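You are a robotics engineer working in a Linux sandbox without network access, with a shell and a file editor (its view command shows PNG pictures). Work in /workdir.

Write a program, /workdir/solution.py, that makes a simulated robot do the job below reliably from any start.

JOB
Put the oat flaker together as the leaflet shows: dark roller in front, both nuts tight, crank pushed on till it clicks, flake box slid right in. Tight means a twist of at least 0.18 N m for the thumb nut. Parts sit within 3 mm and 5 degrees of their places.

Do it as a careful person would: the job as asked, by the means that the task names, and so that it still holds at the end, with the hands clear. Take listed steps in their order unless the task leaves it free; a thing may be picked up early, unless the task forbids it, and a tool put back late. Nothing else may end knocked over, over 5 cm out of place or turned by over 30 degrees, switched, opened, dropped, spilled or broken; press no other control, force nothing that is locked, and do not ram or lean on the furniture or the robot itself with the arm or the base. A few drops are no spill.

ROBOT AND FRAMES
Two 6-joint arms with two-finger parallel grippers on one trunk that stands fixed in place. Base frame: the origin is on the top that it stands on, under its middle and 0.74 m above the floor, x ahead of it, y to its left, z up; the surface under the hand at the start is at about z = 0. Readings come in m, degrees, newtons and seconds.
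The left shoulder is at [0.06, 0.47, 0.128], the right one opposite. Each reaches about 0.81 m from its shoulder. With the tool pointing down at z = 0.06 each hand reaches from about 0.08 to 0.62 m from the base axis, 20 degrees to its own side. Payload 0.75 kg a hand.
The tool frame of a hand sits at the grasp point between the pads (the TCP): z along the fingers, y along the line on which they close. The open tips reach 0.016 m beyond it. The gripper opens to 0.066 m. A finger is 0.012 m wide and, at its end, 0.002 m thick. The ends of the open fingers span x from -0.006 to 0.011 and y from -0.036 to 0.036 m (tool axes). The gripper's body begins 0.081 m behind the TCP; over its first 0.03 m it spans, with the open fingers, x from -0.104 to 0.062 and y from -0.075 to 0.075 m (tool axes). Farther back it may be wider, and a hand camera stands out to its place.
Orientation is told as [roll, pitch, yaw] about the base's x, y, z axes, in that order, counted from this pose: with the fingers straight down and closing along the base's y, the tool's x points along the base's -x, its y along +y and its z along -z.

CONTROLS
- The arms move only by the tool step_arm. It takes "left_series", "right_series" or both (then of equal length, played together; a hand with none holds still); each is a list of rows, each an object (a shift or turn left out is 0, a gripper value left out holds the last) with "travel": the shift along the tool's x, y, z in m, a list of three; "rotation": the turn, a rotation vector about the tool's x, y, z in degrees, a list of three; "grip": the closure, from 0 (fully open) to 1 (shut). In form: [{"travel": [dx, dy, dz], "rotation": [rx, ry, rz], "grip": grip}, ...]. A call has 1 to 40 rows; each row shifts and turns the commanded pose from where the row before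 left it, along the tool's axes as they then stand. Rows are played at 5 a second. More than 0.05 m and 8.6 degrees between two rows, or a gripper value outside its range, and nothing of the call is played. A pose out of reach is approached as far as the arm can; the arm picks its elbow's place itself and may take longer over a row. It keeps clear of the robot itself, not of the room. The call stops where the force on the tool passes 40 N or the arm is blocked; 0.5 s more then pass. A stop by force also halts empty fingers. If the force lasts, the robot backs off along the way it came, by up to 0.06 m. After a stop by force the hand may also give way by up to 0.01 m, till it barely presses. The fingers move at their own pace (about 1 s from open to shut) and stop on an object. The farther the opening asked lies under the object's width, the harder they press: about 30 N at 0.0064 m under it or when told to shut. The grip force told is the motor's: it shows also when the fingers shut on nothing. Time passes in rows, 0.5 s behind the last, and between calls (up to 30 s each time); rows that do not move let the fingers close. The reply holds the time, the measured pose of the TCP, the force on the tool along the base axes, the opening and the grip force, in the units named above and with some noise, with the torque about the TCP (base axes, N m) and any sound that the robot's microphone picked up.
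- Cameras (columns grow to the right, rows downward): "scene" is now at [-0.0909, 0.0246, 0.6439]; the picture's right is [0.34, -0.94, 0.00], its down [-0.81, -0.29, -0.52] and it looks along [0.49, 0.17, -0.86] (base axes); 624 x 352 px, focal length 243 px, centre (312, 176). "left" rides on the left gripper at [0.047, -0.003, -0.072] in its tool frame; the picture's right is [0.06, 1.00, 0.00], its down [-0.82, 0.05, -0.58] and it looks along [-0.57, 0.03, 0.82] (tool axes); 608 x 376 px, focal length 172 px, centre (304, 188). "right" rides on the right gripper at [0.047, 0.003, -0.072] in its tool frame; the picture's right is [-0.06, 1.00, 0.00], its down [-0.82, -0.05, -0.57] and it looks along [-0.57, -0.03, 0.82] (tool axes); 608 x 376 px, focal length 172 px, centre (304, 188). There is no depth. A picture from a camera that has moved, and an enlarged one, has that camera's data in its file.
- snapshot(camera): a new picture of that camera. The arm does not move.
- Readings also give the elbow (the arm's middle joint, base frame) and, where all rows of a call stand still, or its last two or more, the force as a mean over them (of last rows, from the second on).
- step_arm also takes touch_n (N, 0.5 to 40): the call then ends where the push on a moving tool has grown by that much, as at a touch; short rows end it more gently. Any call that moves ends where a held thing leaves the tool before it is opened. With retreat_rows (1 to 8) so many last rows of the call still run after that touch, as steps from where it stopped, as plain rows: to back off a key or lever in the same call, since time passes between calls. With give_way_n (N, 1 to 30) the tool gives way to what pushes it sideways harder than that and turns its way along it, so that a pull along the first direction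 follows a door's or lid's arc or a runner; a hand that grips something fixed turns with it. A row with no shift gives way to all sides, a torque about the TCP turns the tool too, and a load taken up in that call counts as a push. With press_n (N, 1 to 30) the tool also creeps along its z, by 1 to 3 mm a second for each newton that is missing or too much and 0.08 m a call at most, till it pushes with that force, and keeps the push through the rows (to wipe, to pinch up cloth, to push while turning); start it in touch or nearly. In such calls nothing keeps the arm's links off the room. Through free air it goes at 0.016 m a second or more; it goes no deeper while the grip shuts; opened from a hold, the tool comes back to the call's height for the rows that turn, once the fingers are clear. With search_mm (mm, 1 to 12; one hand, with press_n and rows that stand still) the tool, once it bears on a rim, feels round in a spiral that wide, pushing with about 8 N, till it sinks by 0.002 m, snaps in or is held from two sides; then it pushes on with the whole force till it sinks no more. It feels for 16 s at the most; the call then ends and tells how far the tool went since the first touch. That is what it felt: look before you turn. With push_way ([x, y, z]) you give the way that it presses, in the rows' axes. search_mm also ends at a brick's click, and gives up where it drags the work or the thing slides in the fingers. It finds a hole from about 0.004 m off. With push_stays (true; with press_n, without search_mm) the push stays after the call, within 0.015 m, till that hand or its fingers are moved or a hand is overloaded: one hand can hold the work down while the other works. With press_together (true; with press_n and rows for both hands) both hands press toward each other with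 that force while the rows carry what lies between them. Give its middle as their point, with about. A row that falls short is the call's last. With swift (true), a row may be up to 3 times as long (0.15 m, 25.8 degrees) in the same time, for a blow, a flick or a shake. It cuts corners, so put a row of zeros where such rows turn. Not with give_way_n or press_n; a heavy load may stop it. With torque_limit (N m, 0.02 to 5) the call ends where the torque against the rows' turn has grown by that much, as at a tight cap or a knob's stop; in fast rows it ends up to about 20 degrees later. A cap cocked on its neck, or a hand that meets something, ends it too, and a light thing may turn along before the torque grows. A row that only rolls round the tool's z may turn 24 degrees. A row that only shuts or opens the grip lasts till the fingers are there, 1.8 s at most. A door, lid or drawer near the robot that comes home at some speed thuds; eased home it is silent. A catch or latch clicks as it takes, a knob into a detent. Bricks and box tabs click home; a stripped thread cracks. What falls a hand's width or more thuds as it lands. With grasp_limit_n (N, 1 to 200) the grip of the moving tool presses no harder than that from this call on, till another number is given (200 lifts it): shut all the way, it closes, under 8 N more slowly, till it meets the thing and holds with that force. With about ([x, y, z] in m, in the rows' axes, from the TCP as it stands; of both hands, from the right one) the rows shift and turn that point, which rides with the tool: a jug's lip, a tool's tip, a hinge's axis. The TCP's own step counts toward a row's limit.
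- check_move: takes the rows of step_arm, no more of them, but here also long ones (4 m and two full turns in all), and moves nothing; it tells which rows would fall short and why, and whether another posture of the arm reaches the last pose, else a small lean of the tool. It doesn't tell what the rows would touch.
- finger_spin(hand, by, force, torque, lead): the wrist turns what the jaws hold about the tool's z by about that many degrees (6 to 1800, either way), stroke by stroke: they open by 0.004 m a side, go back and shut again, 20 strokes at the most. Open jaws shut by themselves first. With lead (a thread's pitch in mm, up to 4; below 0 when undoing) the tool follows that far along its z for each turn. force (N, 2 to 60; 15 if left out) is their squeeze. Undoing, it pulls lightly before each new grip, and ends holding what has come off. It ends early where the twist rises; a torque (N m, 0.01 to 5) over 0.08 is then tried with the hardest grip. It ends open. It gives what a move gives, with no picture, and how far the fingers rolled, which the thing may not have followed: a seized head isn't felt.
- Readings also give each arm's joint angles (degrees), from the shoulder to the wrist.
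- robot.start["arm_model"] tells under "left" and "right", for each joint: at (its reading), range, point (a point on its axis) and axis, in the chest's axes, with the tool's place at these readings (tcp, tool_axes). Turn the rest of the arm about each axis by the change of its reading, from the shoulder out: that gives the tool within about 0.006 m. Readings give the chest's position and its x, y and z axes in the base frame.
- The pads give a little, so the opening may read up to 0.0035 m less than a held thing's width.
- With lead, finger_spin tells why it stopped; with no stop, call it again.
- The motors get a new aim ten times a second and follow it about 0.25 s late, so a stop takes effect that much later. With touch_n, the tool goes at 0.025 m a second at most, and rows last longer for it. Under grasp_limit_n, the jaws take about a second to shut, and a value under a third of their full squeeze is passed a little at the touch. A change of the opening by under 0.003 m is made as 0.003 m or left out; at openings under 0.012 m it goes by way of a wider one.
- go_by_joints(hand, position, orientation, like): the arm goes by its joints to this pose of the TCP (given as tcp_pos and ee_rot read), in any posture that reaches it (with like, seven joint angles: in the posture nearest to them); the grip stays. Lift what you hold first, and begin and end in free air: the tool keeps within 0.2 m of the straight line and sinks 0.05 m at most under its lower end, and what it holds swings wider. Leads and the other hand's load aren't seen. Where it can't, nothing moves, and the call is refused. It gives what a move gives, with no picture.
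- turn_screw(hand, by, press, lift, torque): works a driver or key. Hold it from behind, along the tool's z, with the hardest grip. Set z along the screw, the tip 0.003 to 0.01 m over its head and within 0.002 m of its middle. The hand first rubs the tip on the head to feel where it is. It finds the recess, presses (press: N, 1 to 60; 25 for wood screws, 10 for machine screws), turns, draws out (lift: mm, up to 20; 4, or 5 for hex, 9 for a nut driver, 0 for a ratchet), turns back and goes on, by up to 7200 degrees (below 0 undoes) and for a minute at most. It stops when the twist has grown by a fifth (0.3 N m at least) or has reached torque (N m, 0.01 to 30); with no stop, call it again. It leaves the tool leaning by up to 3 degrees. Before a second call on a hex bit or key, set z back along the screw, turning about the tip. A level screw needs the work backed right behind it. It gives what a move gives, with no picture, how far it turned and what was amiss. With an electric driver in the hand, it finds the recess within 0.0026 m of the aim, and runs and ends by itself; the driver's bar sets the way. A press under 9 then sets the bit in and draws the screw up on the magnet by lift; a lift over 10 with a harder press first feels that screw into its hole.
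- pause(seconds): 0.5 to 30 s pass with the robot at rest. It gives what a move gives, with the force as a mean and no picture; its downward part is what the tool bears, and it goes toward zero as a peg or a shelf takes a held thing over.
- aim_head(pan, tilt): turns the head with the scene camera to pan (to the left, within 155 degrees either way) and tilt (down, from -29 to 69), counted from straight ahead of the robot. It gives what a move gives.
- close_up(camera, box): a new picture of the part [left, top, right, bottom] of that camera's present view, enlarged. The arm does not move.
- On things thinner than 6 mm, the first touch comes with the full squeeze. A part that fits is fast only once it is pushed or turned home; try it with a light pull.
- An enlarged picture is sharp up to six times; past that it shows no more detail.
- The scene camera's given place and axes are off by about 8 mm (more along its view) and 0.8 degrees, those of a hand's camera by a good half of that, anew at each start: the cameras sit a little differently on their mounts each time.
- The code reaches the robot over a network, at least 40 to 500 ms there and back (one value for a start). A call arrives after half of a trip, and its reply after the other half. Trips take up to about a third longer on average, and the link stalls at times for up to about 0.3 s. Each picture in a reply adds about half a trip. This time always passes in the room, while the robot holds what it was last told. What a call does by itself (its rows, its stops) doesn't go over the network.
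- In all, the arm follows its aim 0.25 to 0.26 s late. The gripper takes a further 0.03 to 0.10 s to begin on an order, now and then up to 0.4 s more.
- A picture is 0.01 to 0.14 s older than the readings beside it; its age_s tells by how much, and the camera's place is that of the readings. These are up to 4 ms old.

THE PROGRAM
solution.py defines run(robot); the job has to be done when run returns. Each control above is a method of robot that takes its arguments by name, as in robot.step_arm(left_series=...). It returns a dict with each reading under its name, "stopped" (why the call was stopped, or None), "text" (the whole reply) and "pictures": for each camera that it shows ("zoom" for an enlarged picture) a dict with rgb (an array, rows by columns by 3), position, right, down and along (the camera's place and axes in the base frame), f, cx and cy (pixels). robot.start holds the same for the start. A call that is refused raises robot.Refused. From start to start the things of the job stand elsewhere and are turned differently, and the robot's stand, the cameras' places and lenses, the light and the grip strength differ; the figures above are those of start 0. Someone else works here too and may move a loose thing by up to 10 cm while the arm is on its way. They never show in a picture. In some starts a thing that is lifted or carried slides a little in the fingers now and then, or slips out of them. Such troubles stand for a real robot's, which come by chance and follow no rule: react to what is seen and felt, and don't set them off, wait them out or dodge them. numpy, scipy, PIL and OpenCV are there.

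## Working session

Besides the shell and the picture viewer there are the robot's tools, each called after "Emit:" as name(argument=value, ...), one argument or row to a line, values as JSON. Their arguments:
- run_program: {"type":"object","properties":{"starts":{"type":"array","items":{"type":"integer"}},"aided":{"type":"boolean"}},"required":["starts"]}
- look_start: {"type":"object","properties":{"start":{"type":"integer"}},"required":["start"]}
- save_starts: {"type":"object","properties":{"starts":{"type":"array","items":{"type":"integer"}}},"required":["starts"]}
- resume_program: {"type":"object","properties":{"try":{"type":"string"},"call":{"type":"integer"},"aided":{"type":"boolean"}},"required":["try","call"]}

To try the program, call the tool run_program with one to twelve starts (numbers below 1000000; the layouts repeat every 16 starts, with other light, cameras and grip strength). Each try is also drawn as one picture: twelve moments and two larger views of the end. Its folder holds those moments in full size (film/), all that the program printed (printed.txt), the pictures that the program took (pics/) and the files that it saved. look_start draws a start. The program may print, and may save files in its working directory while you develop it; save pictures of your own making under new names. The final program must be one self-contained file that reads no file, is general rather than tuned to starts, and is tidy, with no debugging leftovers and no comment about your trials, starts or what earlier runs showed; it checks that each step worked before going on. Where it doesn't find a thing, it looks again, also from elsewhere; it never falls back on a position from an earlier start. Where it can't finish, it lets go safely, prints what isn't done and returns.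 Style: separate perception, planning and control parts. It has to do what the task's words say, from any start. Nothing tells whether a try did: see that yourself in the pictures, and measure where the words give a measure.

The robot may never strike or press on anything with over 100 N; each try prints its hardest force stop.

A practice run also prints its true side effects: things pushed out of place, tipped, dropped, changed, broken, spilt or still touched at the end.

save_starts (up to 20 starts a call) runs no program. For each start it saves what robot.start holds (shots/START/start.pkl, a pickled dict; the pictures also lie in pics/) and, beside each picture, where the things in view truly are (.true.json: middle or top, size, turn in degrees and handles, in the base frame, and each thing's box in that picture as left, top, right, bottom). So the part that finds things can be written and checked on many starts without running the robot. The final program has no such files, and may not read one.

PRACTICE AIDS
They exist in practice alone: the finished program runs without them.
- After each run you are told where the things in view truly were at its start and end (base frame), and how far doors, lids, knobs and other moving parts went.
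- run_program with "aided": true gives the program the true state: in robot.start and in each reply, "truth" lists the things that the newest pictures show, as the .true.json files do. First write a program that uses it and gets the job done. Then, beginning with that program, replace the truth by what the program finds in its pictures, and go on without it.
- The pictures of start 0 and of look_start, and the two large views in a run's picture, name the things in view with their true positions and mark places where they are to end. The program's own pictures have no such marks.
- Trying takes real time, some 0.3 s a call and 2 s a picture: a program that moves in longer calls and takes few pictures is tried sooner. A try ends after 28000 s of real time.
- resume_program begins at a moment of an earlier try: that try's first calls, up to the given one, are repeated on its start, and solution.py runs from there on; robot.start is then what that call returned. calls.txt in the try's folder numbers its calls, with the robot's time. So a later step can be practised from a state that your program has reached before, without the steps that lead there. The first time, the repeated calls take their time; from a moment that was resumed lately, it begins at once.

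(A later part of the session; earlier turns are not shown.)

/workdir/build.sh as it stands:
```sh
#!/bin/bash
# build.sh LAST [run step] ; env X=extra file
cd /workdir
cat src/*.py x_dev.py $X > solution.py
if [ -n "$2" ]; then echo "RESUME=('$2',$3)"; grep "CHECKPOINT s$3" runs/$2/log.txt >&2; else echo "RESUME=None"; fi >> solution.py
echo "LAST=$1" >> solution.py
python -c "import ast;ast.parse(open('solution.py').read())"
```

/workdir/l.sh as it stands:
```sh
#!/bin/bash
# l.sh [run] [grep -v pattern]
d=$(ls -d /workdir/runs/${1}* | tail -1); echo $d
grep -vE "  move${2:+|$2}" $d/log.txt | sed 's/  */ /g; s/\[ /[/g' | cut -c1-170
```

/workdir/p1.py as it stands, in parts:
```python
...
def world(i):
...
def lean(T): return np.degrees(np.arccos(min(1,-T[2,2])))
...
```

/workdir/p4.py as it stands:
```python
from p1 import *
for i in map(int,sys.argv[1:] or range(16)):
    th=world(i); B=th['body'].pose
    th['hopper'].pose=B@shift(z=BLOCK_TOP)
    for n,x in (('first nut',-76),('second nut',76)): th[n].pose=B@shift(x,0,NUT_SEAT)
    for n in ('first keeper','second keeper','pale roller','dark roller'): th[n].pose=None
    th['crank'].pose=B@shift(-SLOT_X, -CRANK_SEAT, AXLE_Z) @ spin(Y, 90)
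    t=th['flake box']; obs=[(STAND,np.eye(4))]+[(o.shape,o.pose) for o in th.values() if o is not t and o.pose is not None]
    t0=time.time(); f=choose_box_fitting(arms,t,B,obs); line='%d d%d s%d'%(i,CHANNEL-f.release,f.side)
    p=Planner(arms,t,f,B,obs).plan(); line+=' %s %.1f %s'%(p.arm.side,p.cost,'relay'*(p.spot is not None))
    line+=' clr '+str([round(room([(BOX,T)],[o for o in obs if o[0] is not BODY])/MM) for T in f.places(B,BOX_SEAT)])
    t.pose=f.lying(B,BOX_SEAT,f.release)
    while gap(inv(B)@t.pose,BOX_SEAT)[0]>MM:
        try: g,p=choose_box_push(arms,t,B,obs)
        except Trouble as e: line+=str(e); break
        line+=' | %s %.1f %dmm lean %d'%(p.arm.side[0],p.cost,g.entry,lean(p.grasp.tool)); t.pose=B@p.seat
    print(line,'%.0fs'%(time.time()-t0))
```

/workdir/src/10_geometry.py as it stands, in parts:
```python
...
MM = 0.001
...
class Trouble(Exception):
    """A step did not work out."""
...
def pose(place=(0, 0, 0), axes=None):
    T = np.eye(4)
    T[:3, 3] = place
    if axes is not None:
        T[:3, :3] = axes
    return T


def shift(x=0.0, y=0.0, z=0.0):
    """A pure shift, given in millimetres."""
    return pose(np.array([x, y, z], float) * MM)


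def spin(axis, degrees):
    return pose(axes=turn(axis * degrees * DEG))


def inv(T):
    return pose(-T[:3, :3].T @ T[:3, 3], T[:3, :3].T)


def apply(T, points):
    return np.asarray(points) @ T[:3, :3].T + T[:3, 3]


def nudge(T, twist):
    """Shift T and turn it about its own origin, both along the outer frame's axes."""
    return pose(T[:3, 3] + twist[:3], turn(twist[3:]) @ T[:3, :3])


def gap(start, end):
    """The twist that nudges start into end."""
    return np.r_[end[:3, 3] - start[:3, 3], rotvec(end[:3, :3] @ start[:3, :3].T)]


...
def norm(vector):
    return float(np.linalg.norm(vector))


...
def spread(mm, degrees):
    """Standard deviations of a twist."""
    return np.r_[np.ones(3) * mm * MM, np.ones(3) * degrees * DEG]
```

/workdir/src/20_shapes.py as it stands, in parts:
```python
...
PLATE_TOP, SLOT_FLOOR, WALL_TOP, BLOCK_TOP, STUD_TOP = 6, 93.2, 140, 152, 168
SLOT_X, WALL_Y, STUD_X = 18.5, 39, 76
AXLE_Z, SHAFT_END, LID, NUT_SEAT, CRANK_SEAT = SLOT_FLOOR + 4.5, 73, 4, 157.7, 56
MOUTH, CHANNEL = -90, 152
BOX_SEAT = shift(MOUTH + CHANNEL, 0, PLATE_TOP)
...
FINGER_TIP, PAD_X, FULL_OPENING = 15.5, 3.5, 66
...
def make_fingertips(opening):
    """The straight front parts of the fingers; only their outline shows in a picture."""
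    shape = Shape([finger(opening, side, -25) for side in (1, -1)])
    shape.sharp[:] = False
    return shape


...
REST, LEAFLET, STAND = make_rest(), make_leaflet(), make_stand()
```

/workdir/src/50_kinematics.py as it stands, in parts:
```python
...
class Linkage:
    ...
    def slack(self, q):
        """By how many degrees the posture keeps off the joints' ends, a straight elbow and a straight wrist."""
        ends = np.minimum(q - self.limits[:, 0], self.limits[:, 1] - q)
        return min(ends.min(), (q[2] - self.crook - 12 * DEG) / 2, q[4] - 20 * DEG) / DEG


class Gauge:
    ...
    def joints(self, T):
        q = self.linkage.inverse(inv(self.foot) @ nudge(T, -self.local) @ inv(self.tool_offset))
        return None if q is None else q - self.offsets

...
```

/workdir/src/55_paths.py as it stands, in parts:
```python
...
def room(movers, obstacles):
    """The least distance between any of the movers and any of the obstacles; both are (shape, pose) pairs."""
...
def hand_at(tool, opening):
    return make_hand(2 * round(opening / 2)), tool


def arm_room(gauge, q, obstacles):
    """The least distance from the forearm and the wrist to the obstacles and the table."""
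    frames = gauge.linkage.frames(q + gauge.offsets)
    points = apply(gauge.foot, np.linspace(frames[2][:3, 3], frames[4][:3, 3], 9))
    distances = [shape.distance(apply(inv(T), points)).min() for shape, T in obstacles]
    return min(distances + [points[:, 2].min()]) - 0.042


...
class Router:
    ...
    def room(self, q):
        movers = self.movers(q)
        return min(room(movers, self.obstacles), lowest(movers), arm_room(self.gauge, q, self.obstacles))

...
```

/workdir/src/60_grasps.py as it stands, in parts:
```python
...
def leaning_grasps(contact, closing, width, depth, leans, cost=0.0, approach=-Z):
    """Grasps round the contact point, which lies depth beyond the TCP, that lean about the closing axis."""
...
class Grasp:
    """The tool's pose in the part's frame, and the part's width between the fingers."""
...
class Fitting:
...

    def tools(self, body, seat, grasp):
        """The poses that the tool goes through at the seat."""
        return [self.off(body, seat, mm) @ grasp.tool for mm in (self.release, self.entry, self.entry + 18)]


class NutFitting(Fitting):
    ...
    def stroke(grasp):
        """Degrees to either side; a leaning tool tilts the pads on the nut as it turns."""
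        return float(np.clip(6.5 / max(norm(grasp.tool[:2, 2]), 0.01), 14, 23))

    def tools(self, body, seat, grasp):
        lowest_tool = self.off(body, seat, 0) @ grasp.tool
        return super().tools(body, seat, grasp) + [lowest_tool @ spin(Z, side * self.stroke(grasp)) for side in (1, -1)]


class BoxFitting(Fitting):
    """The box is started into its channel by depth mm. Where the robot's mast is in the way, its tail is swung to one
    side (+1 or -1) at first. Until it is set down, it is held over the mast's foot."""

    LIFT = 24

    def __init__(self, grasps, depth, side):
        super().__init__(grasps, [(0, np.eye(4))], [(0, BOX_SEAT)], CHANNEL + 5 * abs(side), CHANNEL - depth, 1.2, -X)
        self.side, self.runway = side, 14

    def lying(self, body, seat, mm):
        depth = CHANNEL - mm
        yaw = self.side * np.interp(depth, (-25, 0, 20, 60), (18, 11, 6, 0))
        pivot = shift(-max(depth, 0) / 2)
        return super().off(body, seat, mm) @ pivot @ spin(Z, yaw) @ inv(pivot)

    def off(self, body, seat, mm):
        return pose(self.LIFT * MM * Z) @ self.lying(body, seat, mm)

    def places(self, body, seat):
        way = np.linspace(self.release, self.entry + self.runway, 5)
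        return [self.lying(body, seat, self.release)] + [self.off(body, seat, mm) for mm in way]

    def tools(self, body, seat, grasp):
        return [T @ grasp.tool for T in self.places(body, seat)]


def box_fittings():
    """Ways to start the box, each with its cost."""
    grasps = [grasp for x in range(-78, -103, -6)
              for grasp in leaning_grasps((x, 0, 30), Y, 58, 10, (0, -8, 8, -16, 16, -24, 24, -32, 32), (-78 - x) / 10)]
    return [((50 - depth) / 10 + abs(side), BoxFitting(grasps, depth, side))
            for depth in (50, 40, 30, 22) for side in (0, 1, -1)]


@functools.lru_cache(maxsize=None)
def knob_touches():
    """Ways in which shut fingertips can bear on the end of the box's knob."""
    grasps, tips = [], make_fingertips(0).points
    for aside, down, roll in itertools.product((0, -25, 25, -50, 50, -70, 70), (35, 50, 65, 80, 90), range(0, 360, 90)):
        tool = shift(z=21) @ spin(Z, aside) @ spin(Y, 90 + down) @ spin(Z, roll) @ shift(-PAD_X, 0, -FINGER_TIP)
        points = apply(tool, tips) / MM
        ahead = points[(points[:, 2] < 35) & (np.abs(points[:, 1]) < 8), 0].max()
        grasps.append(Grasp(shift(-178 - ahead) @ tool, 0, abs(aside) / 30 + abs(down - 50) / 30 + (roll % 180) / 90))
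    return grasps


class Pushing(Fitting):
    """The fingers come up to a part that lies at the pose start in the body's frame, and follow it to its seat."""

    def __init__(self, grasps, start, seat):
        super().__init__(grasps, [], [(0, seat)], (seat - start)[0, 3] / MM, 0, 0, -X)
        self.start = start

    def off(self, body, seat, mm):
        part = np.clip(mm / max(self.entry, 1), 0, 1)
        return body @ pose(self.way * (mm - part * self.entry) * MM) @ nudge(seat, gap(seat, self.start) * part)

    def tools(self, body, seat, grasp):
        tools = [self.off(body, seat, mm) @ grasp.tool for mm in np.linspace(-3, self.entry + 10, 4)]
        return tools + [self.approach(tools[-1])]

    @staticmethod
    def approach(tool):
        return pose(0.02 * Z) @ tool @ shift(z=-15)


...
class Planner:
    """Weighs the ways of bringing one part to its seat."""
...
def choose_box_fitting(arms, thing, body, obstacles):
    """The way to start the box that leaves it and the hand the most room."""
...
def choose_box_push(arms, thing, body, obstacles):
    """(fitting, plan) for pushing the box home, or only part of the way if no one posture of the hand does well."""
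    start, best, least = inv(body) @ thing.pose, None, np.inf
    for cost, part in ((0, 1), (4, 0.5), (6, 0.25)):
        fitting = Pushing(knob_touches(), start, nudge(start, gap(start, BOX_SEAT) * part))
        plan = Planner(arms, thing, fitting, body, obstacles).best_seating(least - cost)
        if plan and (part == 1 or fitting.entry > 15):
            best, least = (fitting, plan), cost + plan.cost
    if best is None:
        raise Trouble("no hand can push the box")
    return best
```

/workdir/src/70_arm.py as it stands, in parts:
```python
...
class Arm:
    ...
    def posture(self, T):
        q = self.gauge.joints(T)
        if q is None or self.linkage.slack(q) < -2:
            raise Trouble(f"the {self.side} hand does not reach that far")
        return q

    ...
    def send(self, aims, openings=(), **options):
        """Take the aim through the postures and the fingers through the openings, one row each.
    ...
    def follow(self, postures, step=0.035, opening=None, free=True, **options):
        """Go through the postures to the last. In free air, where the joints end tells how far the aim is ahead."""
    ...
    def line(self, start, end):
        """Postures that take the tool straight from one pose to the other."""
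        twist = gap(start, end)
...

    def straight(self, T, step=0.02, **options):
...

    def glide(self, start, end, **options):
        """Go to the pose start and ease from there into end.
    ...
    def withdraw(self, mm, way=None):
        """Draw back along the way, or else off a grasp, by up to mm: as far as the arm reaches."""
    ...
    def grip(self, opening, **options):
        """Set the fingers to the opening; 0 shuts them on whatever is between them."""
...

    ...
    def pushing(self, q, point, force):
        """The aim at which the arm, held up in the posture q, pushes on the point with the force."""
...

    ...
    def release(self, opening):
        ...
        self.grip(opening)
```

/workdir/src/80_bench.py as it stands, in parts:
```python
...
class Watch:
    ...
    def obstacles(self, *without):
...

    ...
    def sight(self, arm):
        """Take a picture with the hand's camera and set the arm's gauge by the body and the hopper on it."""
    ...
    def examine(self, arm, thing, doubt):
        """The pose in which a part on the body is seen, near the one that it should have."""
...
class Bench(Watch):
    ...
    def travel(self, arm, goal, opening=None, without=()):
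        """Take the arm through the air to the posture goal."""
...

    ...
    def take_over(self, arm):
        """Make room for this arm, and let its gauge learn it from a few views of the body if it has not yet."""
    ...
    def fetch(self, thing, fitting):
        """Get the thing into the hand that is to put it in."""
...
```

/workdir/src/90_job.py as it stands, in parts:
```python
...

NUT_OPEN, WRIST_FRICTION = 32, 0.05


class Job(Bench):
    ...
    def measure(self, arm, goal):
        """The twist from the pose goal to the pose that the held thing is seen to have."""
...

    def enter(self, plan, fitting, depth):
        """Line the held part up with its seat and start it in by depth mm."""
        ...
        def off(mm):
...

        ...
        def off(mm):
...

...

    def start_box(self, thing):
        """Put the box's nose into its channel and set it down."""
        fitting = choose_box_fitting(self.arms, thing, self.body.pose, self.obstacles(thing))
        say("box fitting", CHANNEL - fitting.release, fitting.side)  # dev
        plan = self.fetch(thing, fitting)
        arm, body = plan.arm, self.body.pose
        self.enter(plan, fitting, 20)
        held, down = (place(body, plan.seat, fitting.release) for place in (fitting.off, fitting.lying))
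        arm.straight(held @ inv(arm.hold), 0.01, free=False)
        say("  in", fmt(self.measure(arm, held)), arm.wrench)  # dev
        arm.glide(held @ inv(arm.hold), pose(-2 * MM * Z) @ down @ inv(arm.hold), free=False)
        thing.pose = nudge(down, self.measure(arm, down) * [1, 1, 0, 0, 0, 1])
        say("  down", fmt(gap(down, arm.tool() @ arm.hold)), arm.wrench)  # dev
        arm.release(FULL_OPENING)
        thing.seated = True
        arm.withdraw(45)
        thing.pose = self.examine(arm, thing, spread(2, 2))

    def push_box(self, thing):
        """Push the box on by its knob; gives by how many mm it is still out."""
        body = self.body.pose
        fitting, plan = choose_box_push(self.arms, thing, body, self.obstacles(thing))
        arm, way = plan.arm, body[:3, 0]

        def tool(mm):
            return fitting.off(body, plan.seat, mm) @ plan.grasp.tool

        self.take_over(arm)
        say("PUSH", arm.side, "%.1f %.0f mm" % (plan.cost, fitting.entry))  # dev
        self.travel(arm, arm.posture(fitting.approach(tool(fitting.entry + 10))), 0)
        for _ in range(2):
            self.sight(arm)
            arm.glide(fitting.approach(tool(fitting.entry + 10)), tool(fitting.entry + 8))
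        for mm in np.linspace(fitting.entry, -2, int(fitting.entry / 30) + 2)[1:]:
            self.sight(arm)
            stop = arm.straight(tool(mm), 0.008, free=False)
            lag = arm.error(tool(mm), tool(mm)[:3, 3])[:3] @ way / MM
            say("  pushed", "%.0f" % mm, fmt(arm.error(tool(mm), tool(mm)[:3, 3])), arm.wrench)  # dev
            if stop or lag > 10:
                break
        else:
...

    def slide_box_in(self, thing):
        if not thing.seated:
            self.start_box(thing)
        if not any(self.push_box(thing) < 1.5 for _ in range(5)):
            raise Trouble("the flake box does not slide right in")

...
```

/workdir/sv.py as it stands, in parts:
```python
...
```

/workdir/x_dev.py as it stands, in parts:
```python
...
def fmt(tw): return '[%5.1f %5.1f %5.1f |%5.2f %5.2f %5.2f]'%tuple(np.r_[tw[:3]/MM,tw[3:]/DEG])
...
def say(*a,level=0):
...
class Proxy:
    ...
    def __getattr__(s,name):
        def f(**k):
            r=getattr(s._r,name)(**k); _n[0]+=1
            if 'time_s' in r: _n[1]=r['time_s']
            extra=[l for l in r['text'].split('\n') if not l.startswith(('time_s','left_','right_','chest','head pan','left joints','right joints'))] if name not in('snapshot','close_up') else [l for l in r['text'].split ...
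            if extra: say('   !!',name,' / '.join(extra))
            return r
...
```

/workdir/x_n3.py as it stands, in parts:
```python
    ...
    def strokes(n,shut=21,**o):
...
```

View /workdir/tmp/m.jpg

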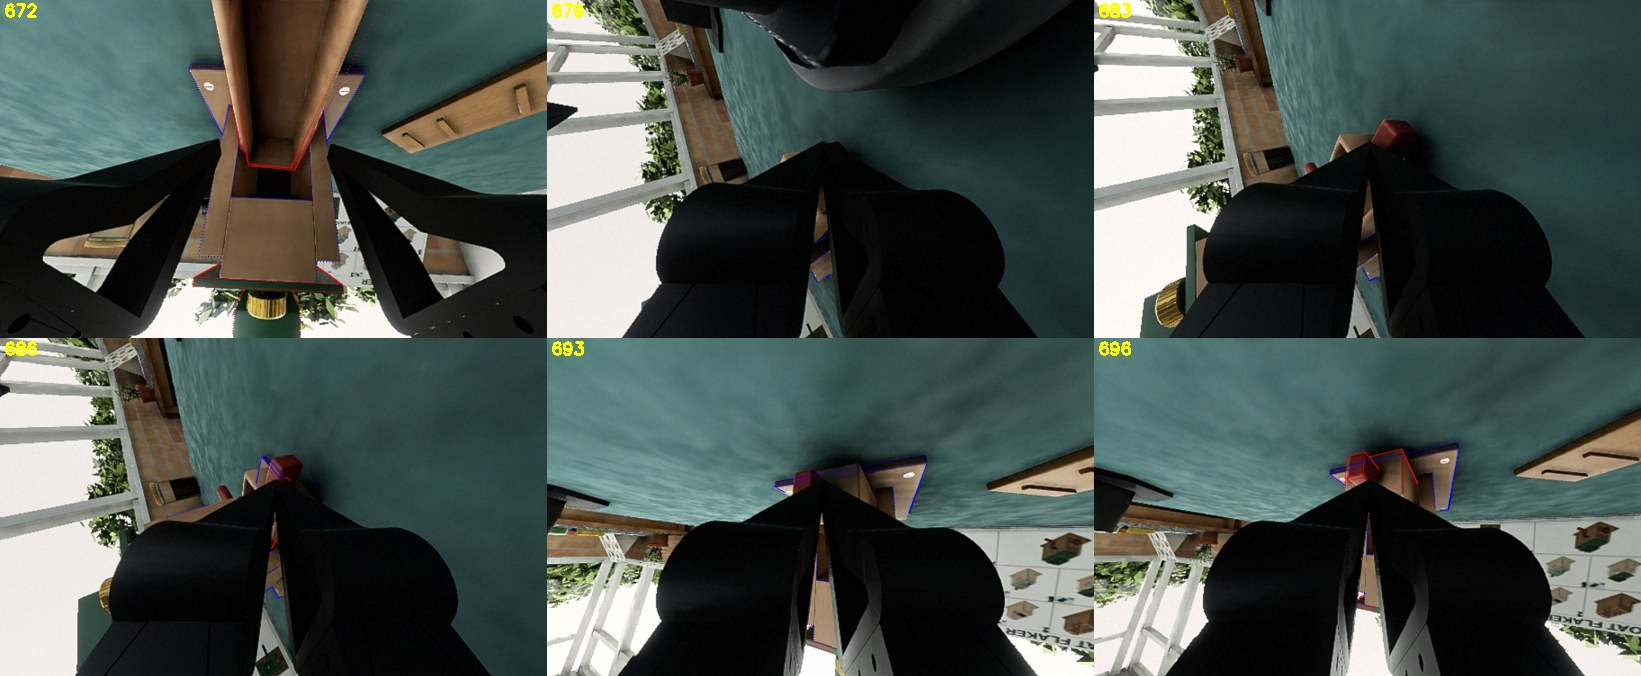

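```bash
cd /workdir && python - <<'EOF'
p='src/60_grasps.py'; s=open(p).read()
a=s.index('def knob_touches():'); b=s.index('class Pushing(Fitting):')
s=s[:a]+'''def box_touches():
    """Ways in which the fingers can bear on the box's front, one on each side of the knob."""
    grasps, tips = [], make_fingertips(36).points
    for aside, down, roll in itertools.product((0, -12, 12), range(30, 116, 5), (0, 180)):
        tool = shift(z=16) @ spin(Z, aside) @ spin(Y, 90 + down) @ spin(Z, roll) @ shift(-PAD_X, 0, -FINGER_TIP)
        points = apply(tool, tips) / MM
        ahead = points[points[:, 2] < 43.5, 0].max()
        grasps.append(Grasp(shift(-150 - ahead) @ tool, 28, abs(aside) / 5 + abs(down - 50) / 25))
    return grasps


'''+s[b:]
s=s.replace("knob_touches()","box_touches()")
s=s.replace("((0, 1), (4, 0.5), (6, 0.25))","((0, 1), (3, 0.7), (4, 0.5), (6, 0.25))")
open(p,'w').write(s)
EOF
python p4.py
```

```text
0 d50 s0 left 2.1  clr [25, 25, 22, 20, 20, 19] | l 0.6 71mm lean 29 | l 2.4 30mm lean 40 5s
1 d50 s0 left 2.1  clr [38, 27, 28, 44, 48, 44] | l 2.4 101mm lean 40 3s
2 d50 s0 left 2.1  clr [38, 27, 28, 44, 40, 31] | l 0.6 71mm lean 29 | l 2.4 30mm lean 40 6s
3 d22 s1 left 2.2  clr [10, 10, 8, 7, 11, 16] | l 16.7 32mm lean 24 | l 2.7 24mm lean 4 | l 3.3 36mm lean 20 | l 4.7 18mm lean 30 | r 5.9 18mm lean 40 42s
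4 d40 s1 left 2.7  clr [38, 29, 26, 21, 16, 7] | r 9.0 28mm lean 19 | l 3.5 21mm lean 25 | l 2.4 31mm lean 34 | l 3.0 31mm lean 45 33s
5 d50 s0 left 2.1  clr [38, 27, 28, 44, 41, 33] | l 0.6 71mm lean 29 | l 2.4 30mm lean 40 5s
6 d40 s0 left 1.6  clr [38, 27, 35, 49, 50, 37] | l 2.0 78mm lean 34 | l 2.4 33mm lean 40 8s
7 d40 s0 left 1.6  clr [38, 27, 35, 49, 48, 36] | l 2.0 78mm lean 34 | l 2.4 33mm lean 40 8s
8 d50 s-1 left 2.4  clr [38, 26, 33, 31, 31, 27] | l 3.2 51mm lean 20 | l 0.7 25mm lean 40 | l 2.8 25mm lean 50 16s
9 d22 s1 left 2.1  clr [8, 8, 7, 6, 9, 14]no hand can push the box 18s
10 d40 s0 left 6.3  clr [38, 27, 35, 49, 49, 36] | l 2.0 78mm lean 34 | l 2.4 33mm lean 40 9s
11 d40 s1 left 5.8  clr [38, 29, 26, 21, 17, 8] | r 9.0 28mm lean 19 | l 3.5 21mm lean 25 | l 2.4 31mm lean 34 | l 3.0 31mm lean 45 32s
12 d40 s-1 left 1.6  clr [38, 25, 32, 30, 28, 29] | l 2.3 56mm lean 9 | l 2.0 39mm lean 40 | l 2.8 16mm lean 50 15s
13 d40 s0 left 2.1  clr [38, 27, 35, 49, 48, 36] | l 2.0 78mm lean 34 | l 2.4 33mm lean 40 8s
14 d40 s0 left 1.6  clr [38, 27, 35, 49, 50, 38] | l 2.0 78mm lean 34 | l 2.4 33mm lean 40 9s
15 d50 s-1 left 2.1  clr [38, 26, 33, 38, 49, 50] | l 5.2 102mm lean 45 7s
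```

```bash
cd /workdir && cat > p6.py <<'EOF'
from p1 import *
i=int(sys.argv[1]); depth=float(sys.argv[2]); leg=float(sys.argv[3])
th=world(i); B=th['body'].pose
th['hopper'].pose=B@shift(z=BLOCK_TOP)
for n,x in (('first nut',-76),('second nut',76)): th[n].pose=B@shift(x,0,NUT_SEAT)
for n in ('first keeper','second keeper','pale roller','dark roller'): th[n].pose=None
th['crank'].pose=B@shift(-SLOT_X, -CRANK_SEAT, AXLE_Z) @ spin(Y, 90)
t=th['flake box']; names=['stand']+[o.name for o in th.values() if o is not t and o.pose is not None]; obs=[(STAND,np.eye(4))]+[(o.shape,o.pose) for o in th.values() if o is not t and o.pose is not None]
f=BoxFitting([],depth,1); start=inv(B)@f.lying(B,BOX_SEAT,f.release)
print('rest',th['roller rest'].pose[:2,3]/MM, np.degrees(arms[0].linkage.limits).round())
g=Pushing(box_touches(),start,nudge(start,gap(start,BOX_SEAT)*leg/(CHANNEL-depth)))
P=Planner(arms,t,g,B,obs)
for k,(aside,down,roll) in enumerate(itertools.product((0, -12, 12), range(30, 116, 5), (0, 180))):
    if aside or down%10 or down<50: continue
    gr=box_touches()[k]; tools=g.tools(B,g.seats[0][1],gr)
    r=[(round(room([hand_at(T,36) for T in tools],[o])/MM),n) for o,n in zip(obs,names)]
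    sl=[]
    for a in arms:
        qs=[a.gauge.joints(T) for T in tools]
        sl.append(None if any(q is None for q in qs) else (round(min(a.linkage.slack(q) for q in qs)),round(arm_room(a.gauge,qs[0],obs)/MM),np.degrees(qs[0]).round().astype(int).tolist()))
    print(down,roll,sorted(r)[:2],sl)
EOF
python p6.py 9 22 32; python p6.py 4 40 40
```

```text
rest [250.9414 141.9622] [[-175.  175.]
 [-104.   70.]
 [   2.  178.]
 [-175.  175.]
 [-105.  126.]
 [-175.  175.]]
50 0 [(-26, 'stand'), (49, 'body')] [(10, -60, [101, 50, 58, -38, 87, 113]), (39, 8, [105, 24, 104, -43, 67, 124])]
50 180 [(-24, 'stand'), (50, 'body')] [(10, -54, [102, 50, 57, -38, 87, -66]), (38, 11, [106, 25, 104, -43, 67, -55])]
60 0 [(-24, 'stand'), (39, 'first nut')] [(13, -48, [98, 46, 60, -29, 83, 109]), (39, 1, [101, 21, 105, -34, 62, 115])]
60 180 [(-26, 'stand'), (46, 'body')] [(12, -55, [99, 47, 59, -29, 83, -70]), (39, 1, [102, 22, 105, -34, 63, -64])]
70 0 [(-25, 'stand'), (18, 'hopper')] [(15, -16, [95, 44, 62, -20, 79, 104]), (39, 10, [96, 19, 104, -23, 59, 104])]
70 180 [(-24, 'stand'), (50, 'body')] [(14, -23, [96, 44, 61, -20, 79, -75]), (39, 7, [97, 20, 104, -23, 59, -75])]
80 0 [(-26, 'stand'), (4, 'body')] [(16, 12, [91, 42, 63, -10, 76, 99]), (38, 30, [92, 18, 104, -12, 58, 93])]
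80 180 [(-26, 'stand'), (45, 'body')] [(16, 8, [92, 42, 63, -10, 77, -81]), (38, 27, [93, 18, 104, -12, 58, -86])]
90 0 [(-15, 'stand'), (-11, 'body')] [(17, 32, [88, 41, 64, 0, 75, 93]), (38, 33, [87, 19, 103, 0, 59, 83])]
90 180 [(-20, 'stand'), (33, 'first nut')] [(17, 34, [88, 41, 64, 0, 75, -87]), (38, 34, [88, 19, 103, 0, 59, -97])]
100 0 [(-10, 'body'), (-8, 'hopper')] [(19, 19, [85, 41, 64, 10, 75, 87]), (39, 21, [83, 20, 102, 11, 61, 73])]
100 180 [(-8, 'stand'), (26, 'body')] [(18, 21, [85, 41, 64, 10, 75, -93]), (39, 23, [84, 20, 102, 11, 61, -107])]
110 0 [(-14, 'body'), (-3, 'stand')] [(20, 6, [82, 42, 65, 21, 75, 81]), (38, 6, [79, 22, 101, 21, 65, 64])]
110 180 [(-4, 'stand'), (16, 'body')] [(20, 6, [82, 42, 64, 21, 76, -99]), (38, 6, [80, 22, 101, 21, 65, -116])]
rest [230.7645 199.9828] [[-175.  175.]
 [-104.   70.]
 [   2.  178.]
 [-175.  175.]
 [-105.  126.]
 [-175.  175.]]
50 0 [(-28, 'stand'), (31, 'body')] [(28, -22, [94, 35, 85, -42, 71, 115]), (33, -22, [94, 32, 91, -44, 67, 114])]
50 180 [(-32, 'stand'), (31, 'body')] [(28, -28, [95, 36, 85, -42, 71, -65]), (32, -28, [95, 32, 91, -44, 67, -65])]
60 0 [(-26, 'stand'), (20, 'first nut')] [(28, 12, [90, 33, 85, -33, 68, 107]), (32, 12, [90, 30, 90, -34, 64, 105])]
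60 180 [(-28, 'stand'), (31, 'body')] [(28, 4, [91, 33, 85, -33, 68, -73]), (32, 4, [91, 30, 90, -34, 64, -74])]
70 0 [(-8, 'stand'), (0, 'first nut')] [(28, 48, [86, 31, 84, -22, 66, 98]), (32, 48, [86, 29, 88, -23, 63, 95])]
70 180 [(-26, 'stand'), (28, 'body')] [(28, 40, [87, 32, 84, -22, 66, -81]), (32, 40, [87, 29, 89, -23, 63, -84])]
80 0 [(-16, 'first nut'), (-9, 'hopper')] [(28, 41, [83, 31, 83, -11, 66, 89]), (31, 42, [82, 29, 86, -11, 64, 85])]
80 180 [(-23, 'stand'), (25, 'body')] [(28, 40, [83, 31, 83, -11, 66, -90]), (31, 42, [83, 29, 87, -11, 63, -94])]
90 0 [(-22, 'body'), (-21, 'hopper')] [(28, 22, [79, 32, 81, 0, 67, 81]), (31, 22, [79, 30, 84, 0, 66, 77])]
90 180 [(-25, 'stand'), (19, 'body')] [(28, 26, [79, 31, 81, 0, 67, -99]), (31, 26, [79, 29, 85, 0, 66, -103])]
100 0 [(-10, 'body'), (-9, 'hopper')] [(28, 9, [75, 33, 79, 10, 70, 73]), (29, 9, [75, 31, 82, 10, 70, 69])]
100 180 [(-14, 'stand'), (5, 'body')] [(28, 11, [76, 33, 80, 10, 70, -106]), (30, 11, [75, 31, 82, 10, 70, -110])]
110 0 [(-23, 'first nut'), (-21, 'hopper')] [(27, -1, [72, 35, 78, 20, 74, 67]), (28, -1, [72, 34, 80, 19, 74, 63])]
110 180 [(-5, 'body'), (5, 'stand')] [(27, 1, [72, 35, 78, 20, 74, -112]), (28, 1, [72, 34, 80, 19, 74, -117])]
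```

```bash
cd /workdir && python - <<'EOF'
p='src/60_grasps.py'; s=open(p).read()
s=s.replace('''    side (+1 or -1) at first. Until it is set down, it is held over the mast's foot."""

    LIFT = 24
''','''    side (+1 or -1) at first. Until it is set down, it is held over the mast's foot. The hand then takes hold farther
    back and moves it on, twice."""

    LIFT, STROKE = 24, 29
''')
s=s.replace('''    def tools(self, body, seat, grasp):
        return [T @ grasp.tool for T in self.places(body, seat)]
''','''    def strokes(self, body, seat, grasp):
        """The tool's poses at the start and at the end of each stroke."""
        return [[self.lying(body, seat, self.release - self.STROKE * done) @ shift(-self.STROKE * count) @ grasp.tool
                 for done in (count - 1, count)] for count in (1, 2)]

    def tools(self, body, seat, grasp):
        return [T @ grasp.tool for T in self.places(body, seat)] + sum(self.strokes(body, seat, grasp), [])
''')
s=s.replace('''for x in range(-78, -103, -6)
              for grasp in leaning_grasps((x, 0, 30), Y, 58, 10, (0, -8, 8, -16, 16, -24, 24, -32, 32), (-78 - x) / 10)]''','''for x in (-78, -84)
              for grasp in leaning_grasps((x, 0, 30), Y, 58, 10, range(-32, 33, 4), (-78 - x) / 10)]''')
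s=s.replace("range(30, 116, 5), (0, 180)","range(30, 91, 5), (0, 180)")
open(p,'w').write(s)
s=open('p4.py').read()
s=s.replace("f.lying(B,BOX_SEAT,f.release)","f.lying(B,BOX_SEAT,f.release-58)").replace("line+=' %s %.1f %s'%(p.arm.side,p.cost,","line+=' %s %.1f lean %d %s'%(p.arm.side,p.cost,lean(p.grasp.tool),")
open('p4.py','w').write(s)
EOF
python p4.py 0 1 3 4 6 8 9 10 11 12 15
```

```text
0 d50 s0 left 2.1 lean 31  clr [25, 25, 22, 20, 20, 19] | l 2.4 43mm lean 40 6s
1 d50 s0 left 2.1 lean 31  clr [38, 27, 28, 44, 48, 44] | l 2.4 43mm lean 40 5s
3 d22 s1 left 4.9 lean 3  clr [10, 10, 8, 7, 11, 16] | l 6.3 36mm lean 15 | l 4.2 18mm lean 30 | r 5.9 18mm lean 40 30s
4 d40 s1 left 2.7 lean 31  clr [38, 29, 26, 21, 16, 7] | l 4.6 37mm lean 40 | l 2.8 16mm lean 50 24s
6 d40 s0 left 1.6 lean 23  clr [38, 27, 35, 49, 50, 37] | l 2.8 53mm lean 50 10s
8 d40 s-1 left 2.7 lean 31  clr [38, 25, 33, 29, 28, 27] | l 2.2 37mm lean 40 | l 2.8 16mm lean 50 19s
9 d22 s1 left 5.6 lean 0  clr [8, 8, 7, 6, 9, 14] | l 6.3 36mm lean 15 | l 4.3 18mm lean 30 | r 5.9 18mm lean 40 40s
10 d40 s0 left 6.4 lean 15  clr [38, 27, 35, 49, 49, 36] | l 2.8 53mm lean 50 13s
11 d40 s1 left 5.8 lean 31  clr [38, 29, 26, 21, 17, 8] | l 4.3 37mm lean 40 | l 2.8 16mm lean 50 27s
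12 d40 s-1 left 2.7 lean 31  clr [38, 25, 32, 30, 28, 29] | l 5.2 53mm lean 45 20s
15 d50 s-1 left 2.1 lean 31  clr [38, 26, 33, 38, 49, 50] | l 2.4 43mm lean 40 9s
```

```bash
cd /workdir && python - <<'EOF'
p='src/90_job.py'; s=open(p).read()
a=s.index('    def start_box'); b=s.index('    def slide_box_in')
s=s[:a]+'''    def start_box(self, thing):
        """Put the box's nose into its channel, set it down, and move it on hand over hand."""
        fitting = choose_box_fitting(self.arms, thing, self.body.pose, self.obstacles(thing))
        say("box fitting", CHANNEL - fitting.release, fitting.side)  # dev
        plan = self.fetch(thing, fitting)
        arm, body = plan.arm, self.body.pose
        self.enter(plan, fitting, 20)
        held, down = (place(body, plan.seat, fitting.release) for place in (fitting.off, fitting.lying))
        arm.straight(held @ inv(arm.hold), 0.01, free=False)
        error = self.measure(arm, held)
        say("  in", fmt(error), arm.wrench)  # dev
        if norm(error[:3]) > 8 * MM:
            raise Trouble("the flake box sticks in its channel")
        arm.glide(held @ inv(arm.hold), pose(-MM * Z) @ down @ inv(arm.hold), free=False)
        arm.release(FULL_OPENING)
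        thing.pose, thing.seated = down, True
        for start, end in fitting.strokes(body, plan.seat, plan.grasp):
            self.sight(arm)
            arm.straight(start, 0.008)
            before = arm.tool()
            arm.grip(0)
            say("  regrip %.1f" % arm.opening, fmt(gap(start, arm.tool())), arm.wrench)  # dev
            arm.straight(end, 0.008, free=False, touch_n=20)
            say("  stroke", fmt(gap(end, arm.tool())), arm.wrench)  # dev
            arm.release(FULL_OPENING)
            short = (gap(inv(body) @ thing.pose, BOX_SEAT)[0] - gap(before, arm.tool())[:3] @ body[:3, 0]) / MM
            thing.pose = fitting.lying(body, plan.seat, short)
        arm.withdraw(45)
        thing.pose = self.examine(arm, thing, IN_CHANNEL)

    def push_box(self, thing):
        """Push the box on with the fingertips; gives by how many mm it is still out."""
        body = self.body.pose
        fitting, plan = choose_box_push(self.arms, thing, body, self.obstacles(thing))
        arm, way = plan.arm, body[:3, 0]

        def tool(mm):
            return fitting.off(body, plan.seat, mm) @ plan.grasp.tool

        self.take_over(arm)
        say("PUSH", arm.side, "%.1f %.0f mm" % (plan.cost, fitting.entry))  # dev
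        ready = tool(fitting.entry + 9)
        self.travel(arm, arm.posture(fitting.approach(ready)), plan.grasp.loose)
        self.sight(arm)
        arm.glide(fitting.approach(ready), ready)
        self.sight(arm)
        if not arm.straight(tool(-2), 0.008, free=False, touch_n=20):
            say("  pushed", fmt(arm.error(tool(0), tool(0)[:3, 3])), arm.wrench)  # dev
            arm.send([arm.pushing(arm.posture(tool(-2)), tool(0)[:3, 3], 4 * way)] * 4)
        say("  pushed home", fmt(arm.error(tool(0), tool(0)[:3, 3])), arm.wrench)  # dev
        short = max(gap(arm.tool(), tool(0))[:3] @ way / MM, 0)
        thing.pose = fitting.off(body, plan.seat, short)
        arm.follow(arm.line(arm.tool(), tool(short + 9)) + [arm.posture(fitting.approach(tool(short + 9)))], 0.012)
        thing.pose = self.examine(arm, thing, IN_CHANNEL)
        return gap(inv(body) @ thing.pose, BOX_SEAT)[0] / MM

'''+s[b:]
s=s.replace("for _ in range(5)):\n            raise Trouble(\"the flake box does not","for _ in range(7)):\n            raise Trouble(\"the flake box does not")
s=s.replace("NUT_OPEN, WRIST_FRICTION = 32, 0.05\n","NUT_OPEN, WRIST_FRICTION = 32, 0.05\nIN_CHANNEL = spread([4, 1.5, 0.3], [0.3, 0.3, 1])\n")
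open(p,'w').write(s)
s=open('x_dev.py').read()
s=s.replace("if not l.startswith(('time_s',","if not l.startswith(('stops so far','time_s',")
open('x_dev.py','w').write(s)
EOF
./build.sh 9 038_start4 8
```

```text
643 1001 CHECKPOINT s8 call 643
```

Emit:
resume_program(
  try="038_start4",
  call=643,
)

```text
start 4: the program ran to its end; ended at 1115 s after 54 calls; force stops 0; side effects: none; picture: runs/040_start4/film.png
truly, at the start (base frame, m): dark drive roller middle [0.196, 0.213, 0.026], turned 149.0 degrees; pale roller middle [0.266, 0.181, 0.026], turned 149.0 degrees; bearing keeper middle [0.436, 0.141, 0.024], turned 146.0 degrees; bearing keeper middle [0.441, 0.252, 0.024], turned -124.0 degrees; hopper middle [0.483, -0.176, 0.028], turned 34.0 degrees; flake box middle [0.245, 0.432, 0.022], turned 158.0 degrees; thumb nut middle [0.221, -0.276, 0.007], turned -100.0 degrees; thumb nut middle [0.327, -0.26, 0.007], turned 83.0 degrees; crank middle [0.272, -0.161, 0.01], turned -22.0 degrees; roller rest middle [0.232, 0.201, 0.006], turned -121.0 degrees
truly, at the end (base frame, m): dark drive roller middle [0.301, -0.006, 0.098], turned -180.0 degrees; pale roller middle [0.339, -0.001, 0.098], turned -180.0 degrees; hopper middle [0.32, 0.0, 0.18], turned -90.0 degrees; flake box middle [0.293, -0.001, 0.03], turned -90.0 degrees; thumb nut middle [0.244, 0.0, 0.164], turned -114.0 degrees; thumb nut middle [0.396, 0.0, 0.164], turned -31.0 degrees; crank middle [0.301, -0.092, 0.067], turned 178.0 degrees; roller rest middle [0.232, 0.201, 0.006], turned -121.0 degrees; lid middle [0.67, -0.53, 0.167], turned -90.0 degrees
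```

```bash
cd /workdir && ./l.sh 040 "hold|spot|sight hopper"
```

```text
/workdir/runs/040_start4
644 1001 box fitting 40 -1
645 1001 PLAN flake box left 2.9 direct
652 1041 at grasp [0.7 0.4 -0.3 | 0.26 -0.15 -0.08]
653 1043 closed 57.1 of 58.0
657 1057 sight body [0.8 0.7 -0.5 | 0.06 0.13 0.08] 0.99 202 
659 1060 sight body [-0.1 0.3 0.1 | 0.02 0.02 -0.03] 0.99 181 
659 1060 hover [-0.2 1.1 -3.8 | 0.35 0.09 0.24]
661 1062 sight body [-0.1 -0.0 -0.1 | 0.01 0.03 -0.04] 0.99 180 
661 1062 hover [-0.5 -0.0 -3.5 | 0.09 0.24 -0.25]
663 1065 sight body [-0.1 0.1 0.1 | 0.00 0.01 -0.02] 0.99 175 
663 1065 hover [-0.1 -1.1 0.6 | 0.15 0.12 -0.14]
665 1068 sight body [0.1 0.1 0.1 |-0.02 -0.02 -0.02] 0.99 176 
665 1068 peck 0 [19.4 -1.4 -0.5 |-0.25 0.22 5.06] [0.8 4.6 -0.6 -0.08 0.05 -0.11]
667 1070 sight body [-0.2 -0.1 -0.3 |-0.02 -0.00 -0.04] 0.99 137 
667 1070 in [-1.1 -0.5 -1.2 | 0.06 0.24 0.06] [-0.9 4.7 -0.9 -0.09 0.02 -0.05]
670 1074 sight body [0.1 0.3 -0.4 | 0.08 -0.13 -0.05] 0.97 198 
672 1077 regrip 57.1 [-1.1 -0.6 1.1 |-0.32 -0.14 0.36] [0.1 -2.7 -0.6 -0.04 0.03 -0.03]
673 1080 stroke [-3.1 -0.7 3.7 |-0.29 0.48 -0.49] [-2. 6.9 4.2 -0.23 0.05 -0.02]
675 1081 sight body [0.1 0.3 -0.2 | 0.06 -0.11 -0.02] 0.97 205 
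677 1084 regrip 57.1 [-0.4 -0.1 -0.0 |-0.17 0.30 0.36] [-0.1 3. -0.1 0.02 0.11 0. ]
678 1087 stroke [-0.7 -0.2 -0.2 | 0.10 -0.24 -0.19] [-1.8 3.1 0.2 0.04 0.05 0.03]
681 1089 sight body [-0.0 -0.4 -0.1 |-0.02 0.01 0.05] 0.99 356 
681 1089 examine flake box [-0.4 -1.3 0.2 | 0.05 0.19 -0.17] 0.93 679 col 0.80 0.99
681 1089 PUSH left 3.1 28 mm
683 1095 sight body [-0.1 0.3 -0.0 |-0.02 -0.02 0.05] 0.99 251 
685 1098 sight body [0.0 0.2 -0.1 | 0.02 0.00 0.02] 0.96 192 
686 1101 pushed [-0.8 0.2 0.8 |-0.42 -0.47 0.15] [-1.3 -5.1 -1.5 0.07 -0.02 0.09]
687 1102 pushed home [-10.4 -1.8 -1.7 |-0.41 0.53 -0.58] [-0.9 2.4 -1. -0.09 0.09 -0.07]
689 1104 sight body [-0.1 -0.3 -0.2 |-0.03 0.01 0.05] 0.99 285 
689 1104 examine flake box [12.7 0.7 0.1 | 0.01 0.38 0.61] 0.73 453 col 0.81 0.89
689 1104 PUSH left 2.8 15 mm
691 1107 sight body [0.0 0.2 -0.2 |-0.03 -0.01 0.13] 0.98 332 
693 1109 sight body [-0.2 -0.2 -0.5 |-0.03 -0.04 0.08] 0.92 303 
694 1112 pushed [2.4 0.8 1.9 |-0.11 -0.28 0.46] [-4.3 -5.1 -1.3 0.04 -0.03 0.16]
695 1113 pushed home [2.2 0.8 1.9 | 0.10 -0.36 0.29] [-9. -0.8 -1.2 0.03 0.06 0.15]
697 1115 sight body [0.2 -0.0 -0.1 | 0.01 -0.08 0.08] 0.97 343 
697 1115 examine flake box [3.9 -0.3 0.1 | 0.01 -0.03 0.28] 0.74 269 col 0.89 0.90
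697 1115 CHECKPOINT s9 call 697
```

```bash
cd /workdir && python - <<'EOF'
p='src/90_job.py'; s=open(p).read()
s=s.replace('''        if not arm.straight(tool(-2), 0.008, free=False, touch_n=20):
''','''        if not arm.straight(tool(-2), 0.008, free=False, touch_n=20) and np.allclose(plan.seat, BOX_SEAT):
''')
s=s.replace("self.push_box(thing) < 1.5","self.push_box(thing) < 1")
open(p,'w').write(s)
EOF
./build.sh 9
```

```text
(no output)
```

Emit:
run_program(
  starts=[16,17,18,19],
)

```text
start 16: the program ran to its end; ended at 1222 s after 633 calls; force stops 0; side effects: none; picture: runs/041_start16/film.png
truly, at the start (base frame, m): dark drive roller middle [0.129, 0.199, 0.026], turned -151.0 degrees; pale roller middle [0.191, 0.244, 0.026], turned -151.0 degrees; bearing keeper middle [0.374, 0.262, 0.024], turned -14.0 degrees; bearing keeper middle [0.051, 0.247, 0.024], turned 177.0 degrees; hopper middle [0.507, 0.002, 0.028], turned -10.0 degrees; flake box middle [0.322, 0.443, 0.022], turned 22.0 degrees; thumb nut middle [0.375, -0.207, 0.007], turned -119.0 degrees; thumb nut middle [0.32, -0.099, 0.007], turned -139.0 degrees; crank middle [0.214, -0.056, 0.01], turned -37.0 degrees; roller rest middle [0.157, 0.225, 0.006], turned -61.0 degrees; leaflet middle [0.651, 0.378, 0.133], turned -86.0 degrees
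truly, at the end (base frame, m): dark drive roller middle [0.301, 0.094, 0.098], turned -180.0 degrees; pale roller middle [0.338, 0.102, 0.098], turned -180.0 degrees; hopper middle [0.321, 0.1, 0.18], turned -90.0 degrees; flake box middle [0.293, 0.099, 0.03], turned -90.0 degrees; thumb nut middle [0.396, 0.1, 0.164], turned -123.0 degrees; thumb nut middle [0.244, 0.1, 0.164], turned 41.0 degrees; crank middle [0.301, 0.008, 0.067], turned 179.0 degrees; roller rest middle [0.157, 0.225, 0.006], turned -61.0 degrees; lid middle [0.67, -0.43, 0.167], turned -90.0 degrees

start 17: the program ran to its end; ended at 778 s after 446 calls; force stops 0; side effects: of nut0 is still touched; picture: runs/041_start17/film.png
truly, at the start (base frame, m): dark drive roller middle [0.162, 0.228, 0.026], turned -158.0 degrees; pale roller middle [0.229, 0.265, 0.026], turned -158.0 degrees; bearing keeper middle [0.503, 0.252, 0.024], turned 120.0 degrees; bearing keeper middle [0.514, 0.159, 0.024], turned -126.0 degrees; hopper middle [0.442, -0.169, 0.028], turned -171.0 degrees; flake box middle [0.298, 0.465, 0.022], turned -121.0 degrees; thumb nut middle [0.321, -0.08, 0.007], turned -58.0 degrees; thumb nut middle [0.241, -0.164, 0.007], turned 146.0 degrees; crank middle [0.157, 0.036, 0.01], turned 13.0 degrees; roller rest middle [0.193, 0.25, 0.006], turned -68.0 degrees
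truly, at the end (base frame, m): bearing keeper middle [0.369, 0.06, 0.128], turned -90.0 degrees; hopper middle [0.37, 0.099, 0.18], turned 90.0 degrees; flake box middle [0.298, 0.465, 0.022], turned -121.0 degrees; thumb nut middle [0.322, -0.084, 0.05], turned -53.0 degrees; crank middle [0.157, 0.036, 0.01], turned 13.0 degrees; roller rest middle [0.193, 0.25, 0.006], turned -68.0 degrees
", line 1412, in posture
    raise Trouble(f"the {self.side} hand does not reach that far")
<run_path>.Trouble: the left hand does not reach that far

start 18: the program ran to its end; ended at 231 s after 149 calls; force stops 0; side effects: none; picture: runs/041_start18/film.png
truly, at the start (base frame, m): dark drive roller middle [0.307, 0.231, 0.026], turned -172.0 degrees; pale roller middle [0.381, 0.25, 0.026], turned -172.0 degrees; bearing keeper middle [0.106, 0.106, 0.024], turned 170.0 degrees; bearing keeper middle [0.463, 0.029, 0.024], turned 119.0 degrees; hopper middle [0.489, -0.099, 0.028], turned 58.0 degrees; flake box middle [0.356, 0.482, 0.022], turned -13.0 degrees; thumb nut middle [0.142, -0.188, 0.007], turned -61.0 degrees; thumb nut middle [0.339, -0.154, 0.007], turned 14.0 degrees; crank middle [0.231, -0.079, 0.01], turned -31.0 degrees; roller rest middle [0.342, 0.245, 0.006], turned -82.0 degrees; leaflet middle [0.579, 0.313, 0.133], turned -88.0 degrees
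truly, at the end (base frame, m): dark drive roller middle [0.301, 0.09, 0.098], turned -180.0 degrees; pale roller middle [0.339, 0.1, 0.098], turned 180.0 degrees; bearing keeper middle [0.32, 0.14, 0.128], turned 90.0 degrees; bearing keeper middle [0.321, 0.059, 0.128], turned -90.0 degrees; hopper middle [0.489, -0.099, 0.028], turned 58.0 degrees; flake box middle [0.356, 0.482, 0.022], turned -13.0 degrees; thumb nut middle [0.142, -0.188, 0.007], turned -61.0 degrees; thumb nut middle [0.339, -0.154, 0.007], turned 14.0 degrees; crank middle [0.231, -0.079, 0.01], turned -31.0 degrees; roller rest middle [0.342, 0.245, 0.006], turned -82.0 degrees; leaflet middle [0.579, 0.313, 0.133], turned -88.0 degrees; lid middle [0.67, -0.43, 0.167], turned -90.0 degrees
line 1301, in plan
    raise Trouble(f"there is no room to pass the {self.thing.name} on")
<run_path>.Trouble: there is no room to pass the hopper on

start 19: the program ran to its end; ended at 1316 s after 683 calls; force stops 0; side effects: of drawer is still touched; picture: runs/041_start19/film.png
truly, at the start (base frame, m): dark drive roller middle [0.181, 0.108, 0.026], turned 176.0 degrees; pale roller middle [0.258, 0.11, 0.026], turned 176.0 degrees; bearing keeper middle [0.275, 0.267, 0.024], turned 50.0 degrees; bearing keeper middle [0.372, 0.256, 0.024], turned -21.0 degrees; hopper middle [0.423, -0.245, 0.028], turned 110.0 degrees; flake box middle [0.14, 0.29, 0.022], turned -55.0 degrees; thumb nut middle [0.192, -0.28, 0.007], turned -64.0 degrees; thumb nut middle [0.274, -0.342, 0.007], turned -51.0 degrees; crank middle [0.102, -0.183, 0.01], turned 16.0 degrees; leaflet middle [0.528, 0.095, 0.133], turned -94.0 degrees; roller rest middle [0.218, 0.113, 0.006],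 turned -94.0 degrees
truly, at the end (base frame, m): dark drive roller middle [0.251, -0.056, 0.098], turned -180.0 degrees; pale roller middle [0.289, -0.051, 0.098], turned 180.0 degrees; hopper middle [0.27, -0.049, 0.18], turned 90.0 degrees; flake box middle [0.145, 0.293, 0.067], turned -55.0 degrees; thumb nut middle [0.194, -0.05, 0.164], turned 45.0 degrees; thumb nut middle [0.346, -0.05, 0.164], turned -79.0 degrees; crank middle [0.251, -0.142, 0.067], turned 1.0 degrees; roller rest middle [0.219, 0.113, 0.006], turned -94.0 degrees; lid middle [0.62, -0.58, 0.167], turned -90.0 degrees; leaflet middle [0.528, 0.095, 0.133], turned -94.0 degrees
^^
  File "solution.py", line 1019, in way
    raise Trouble("there is no free way for the arm")
<run_path>.Trouble: there is no free way for the arm
```

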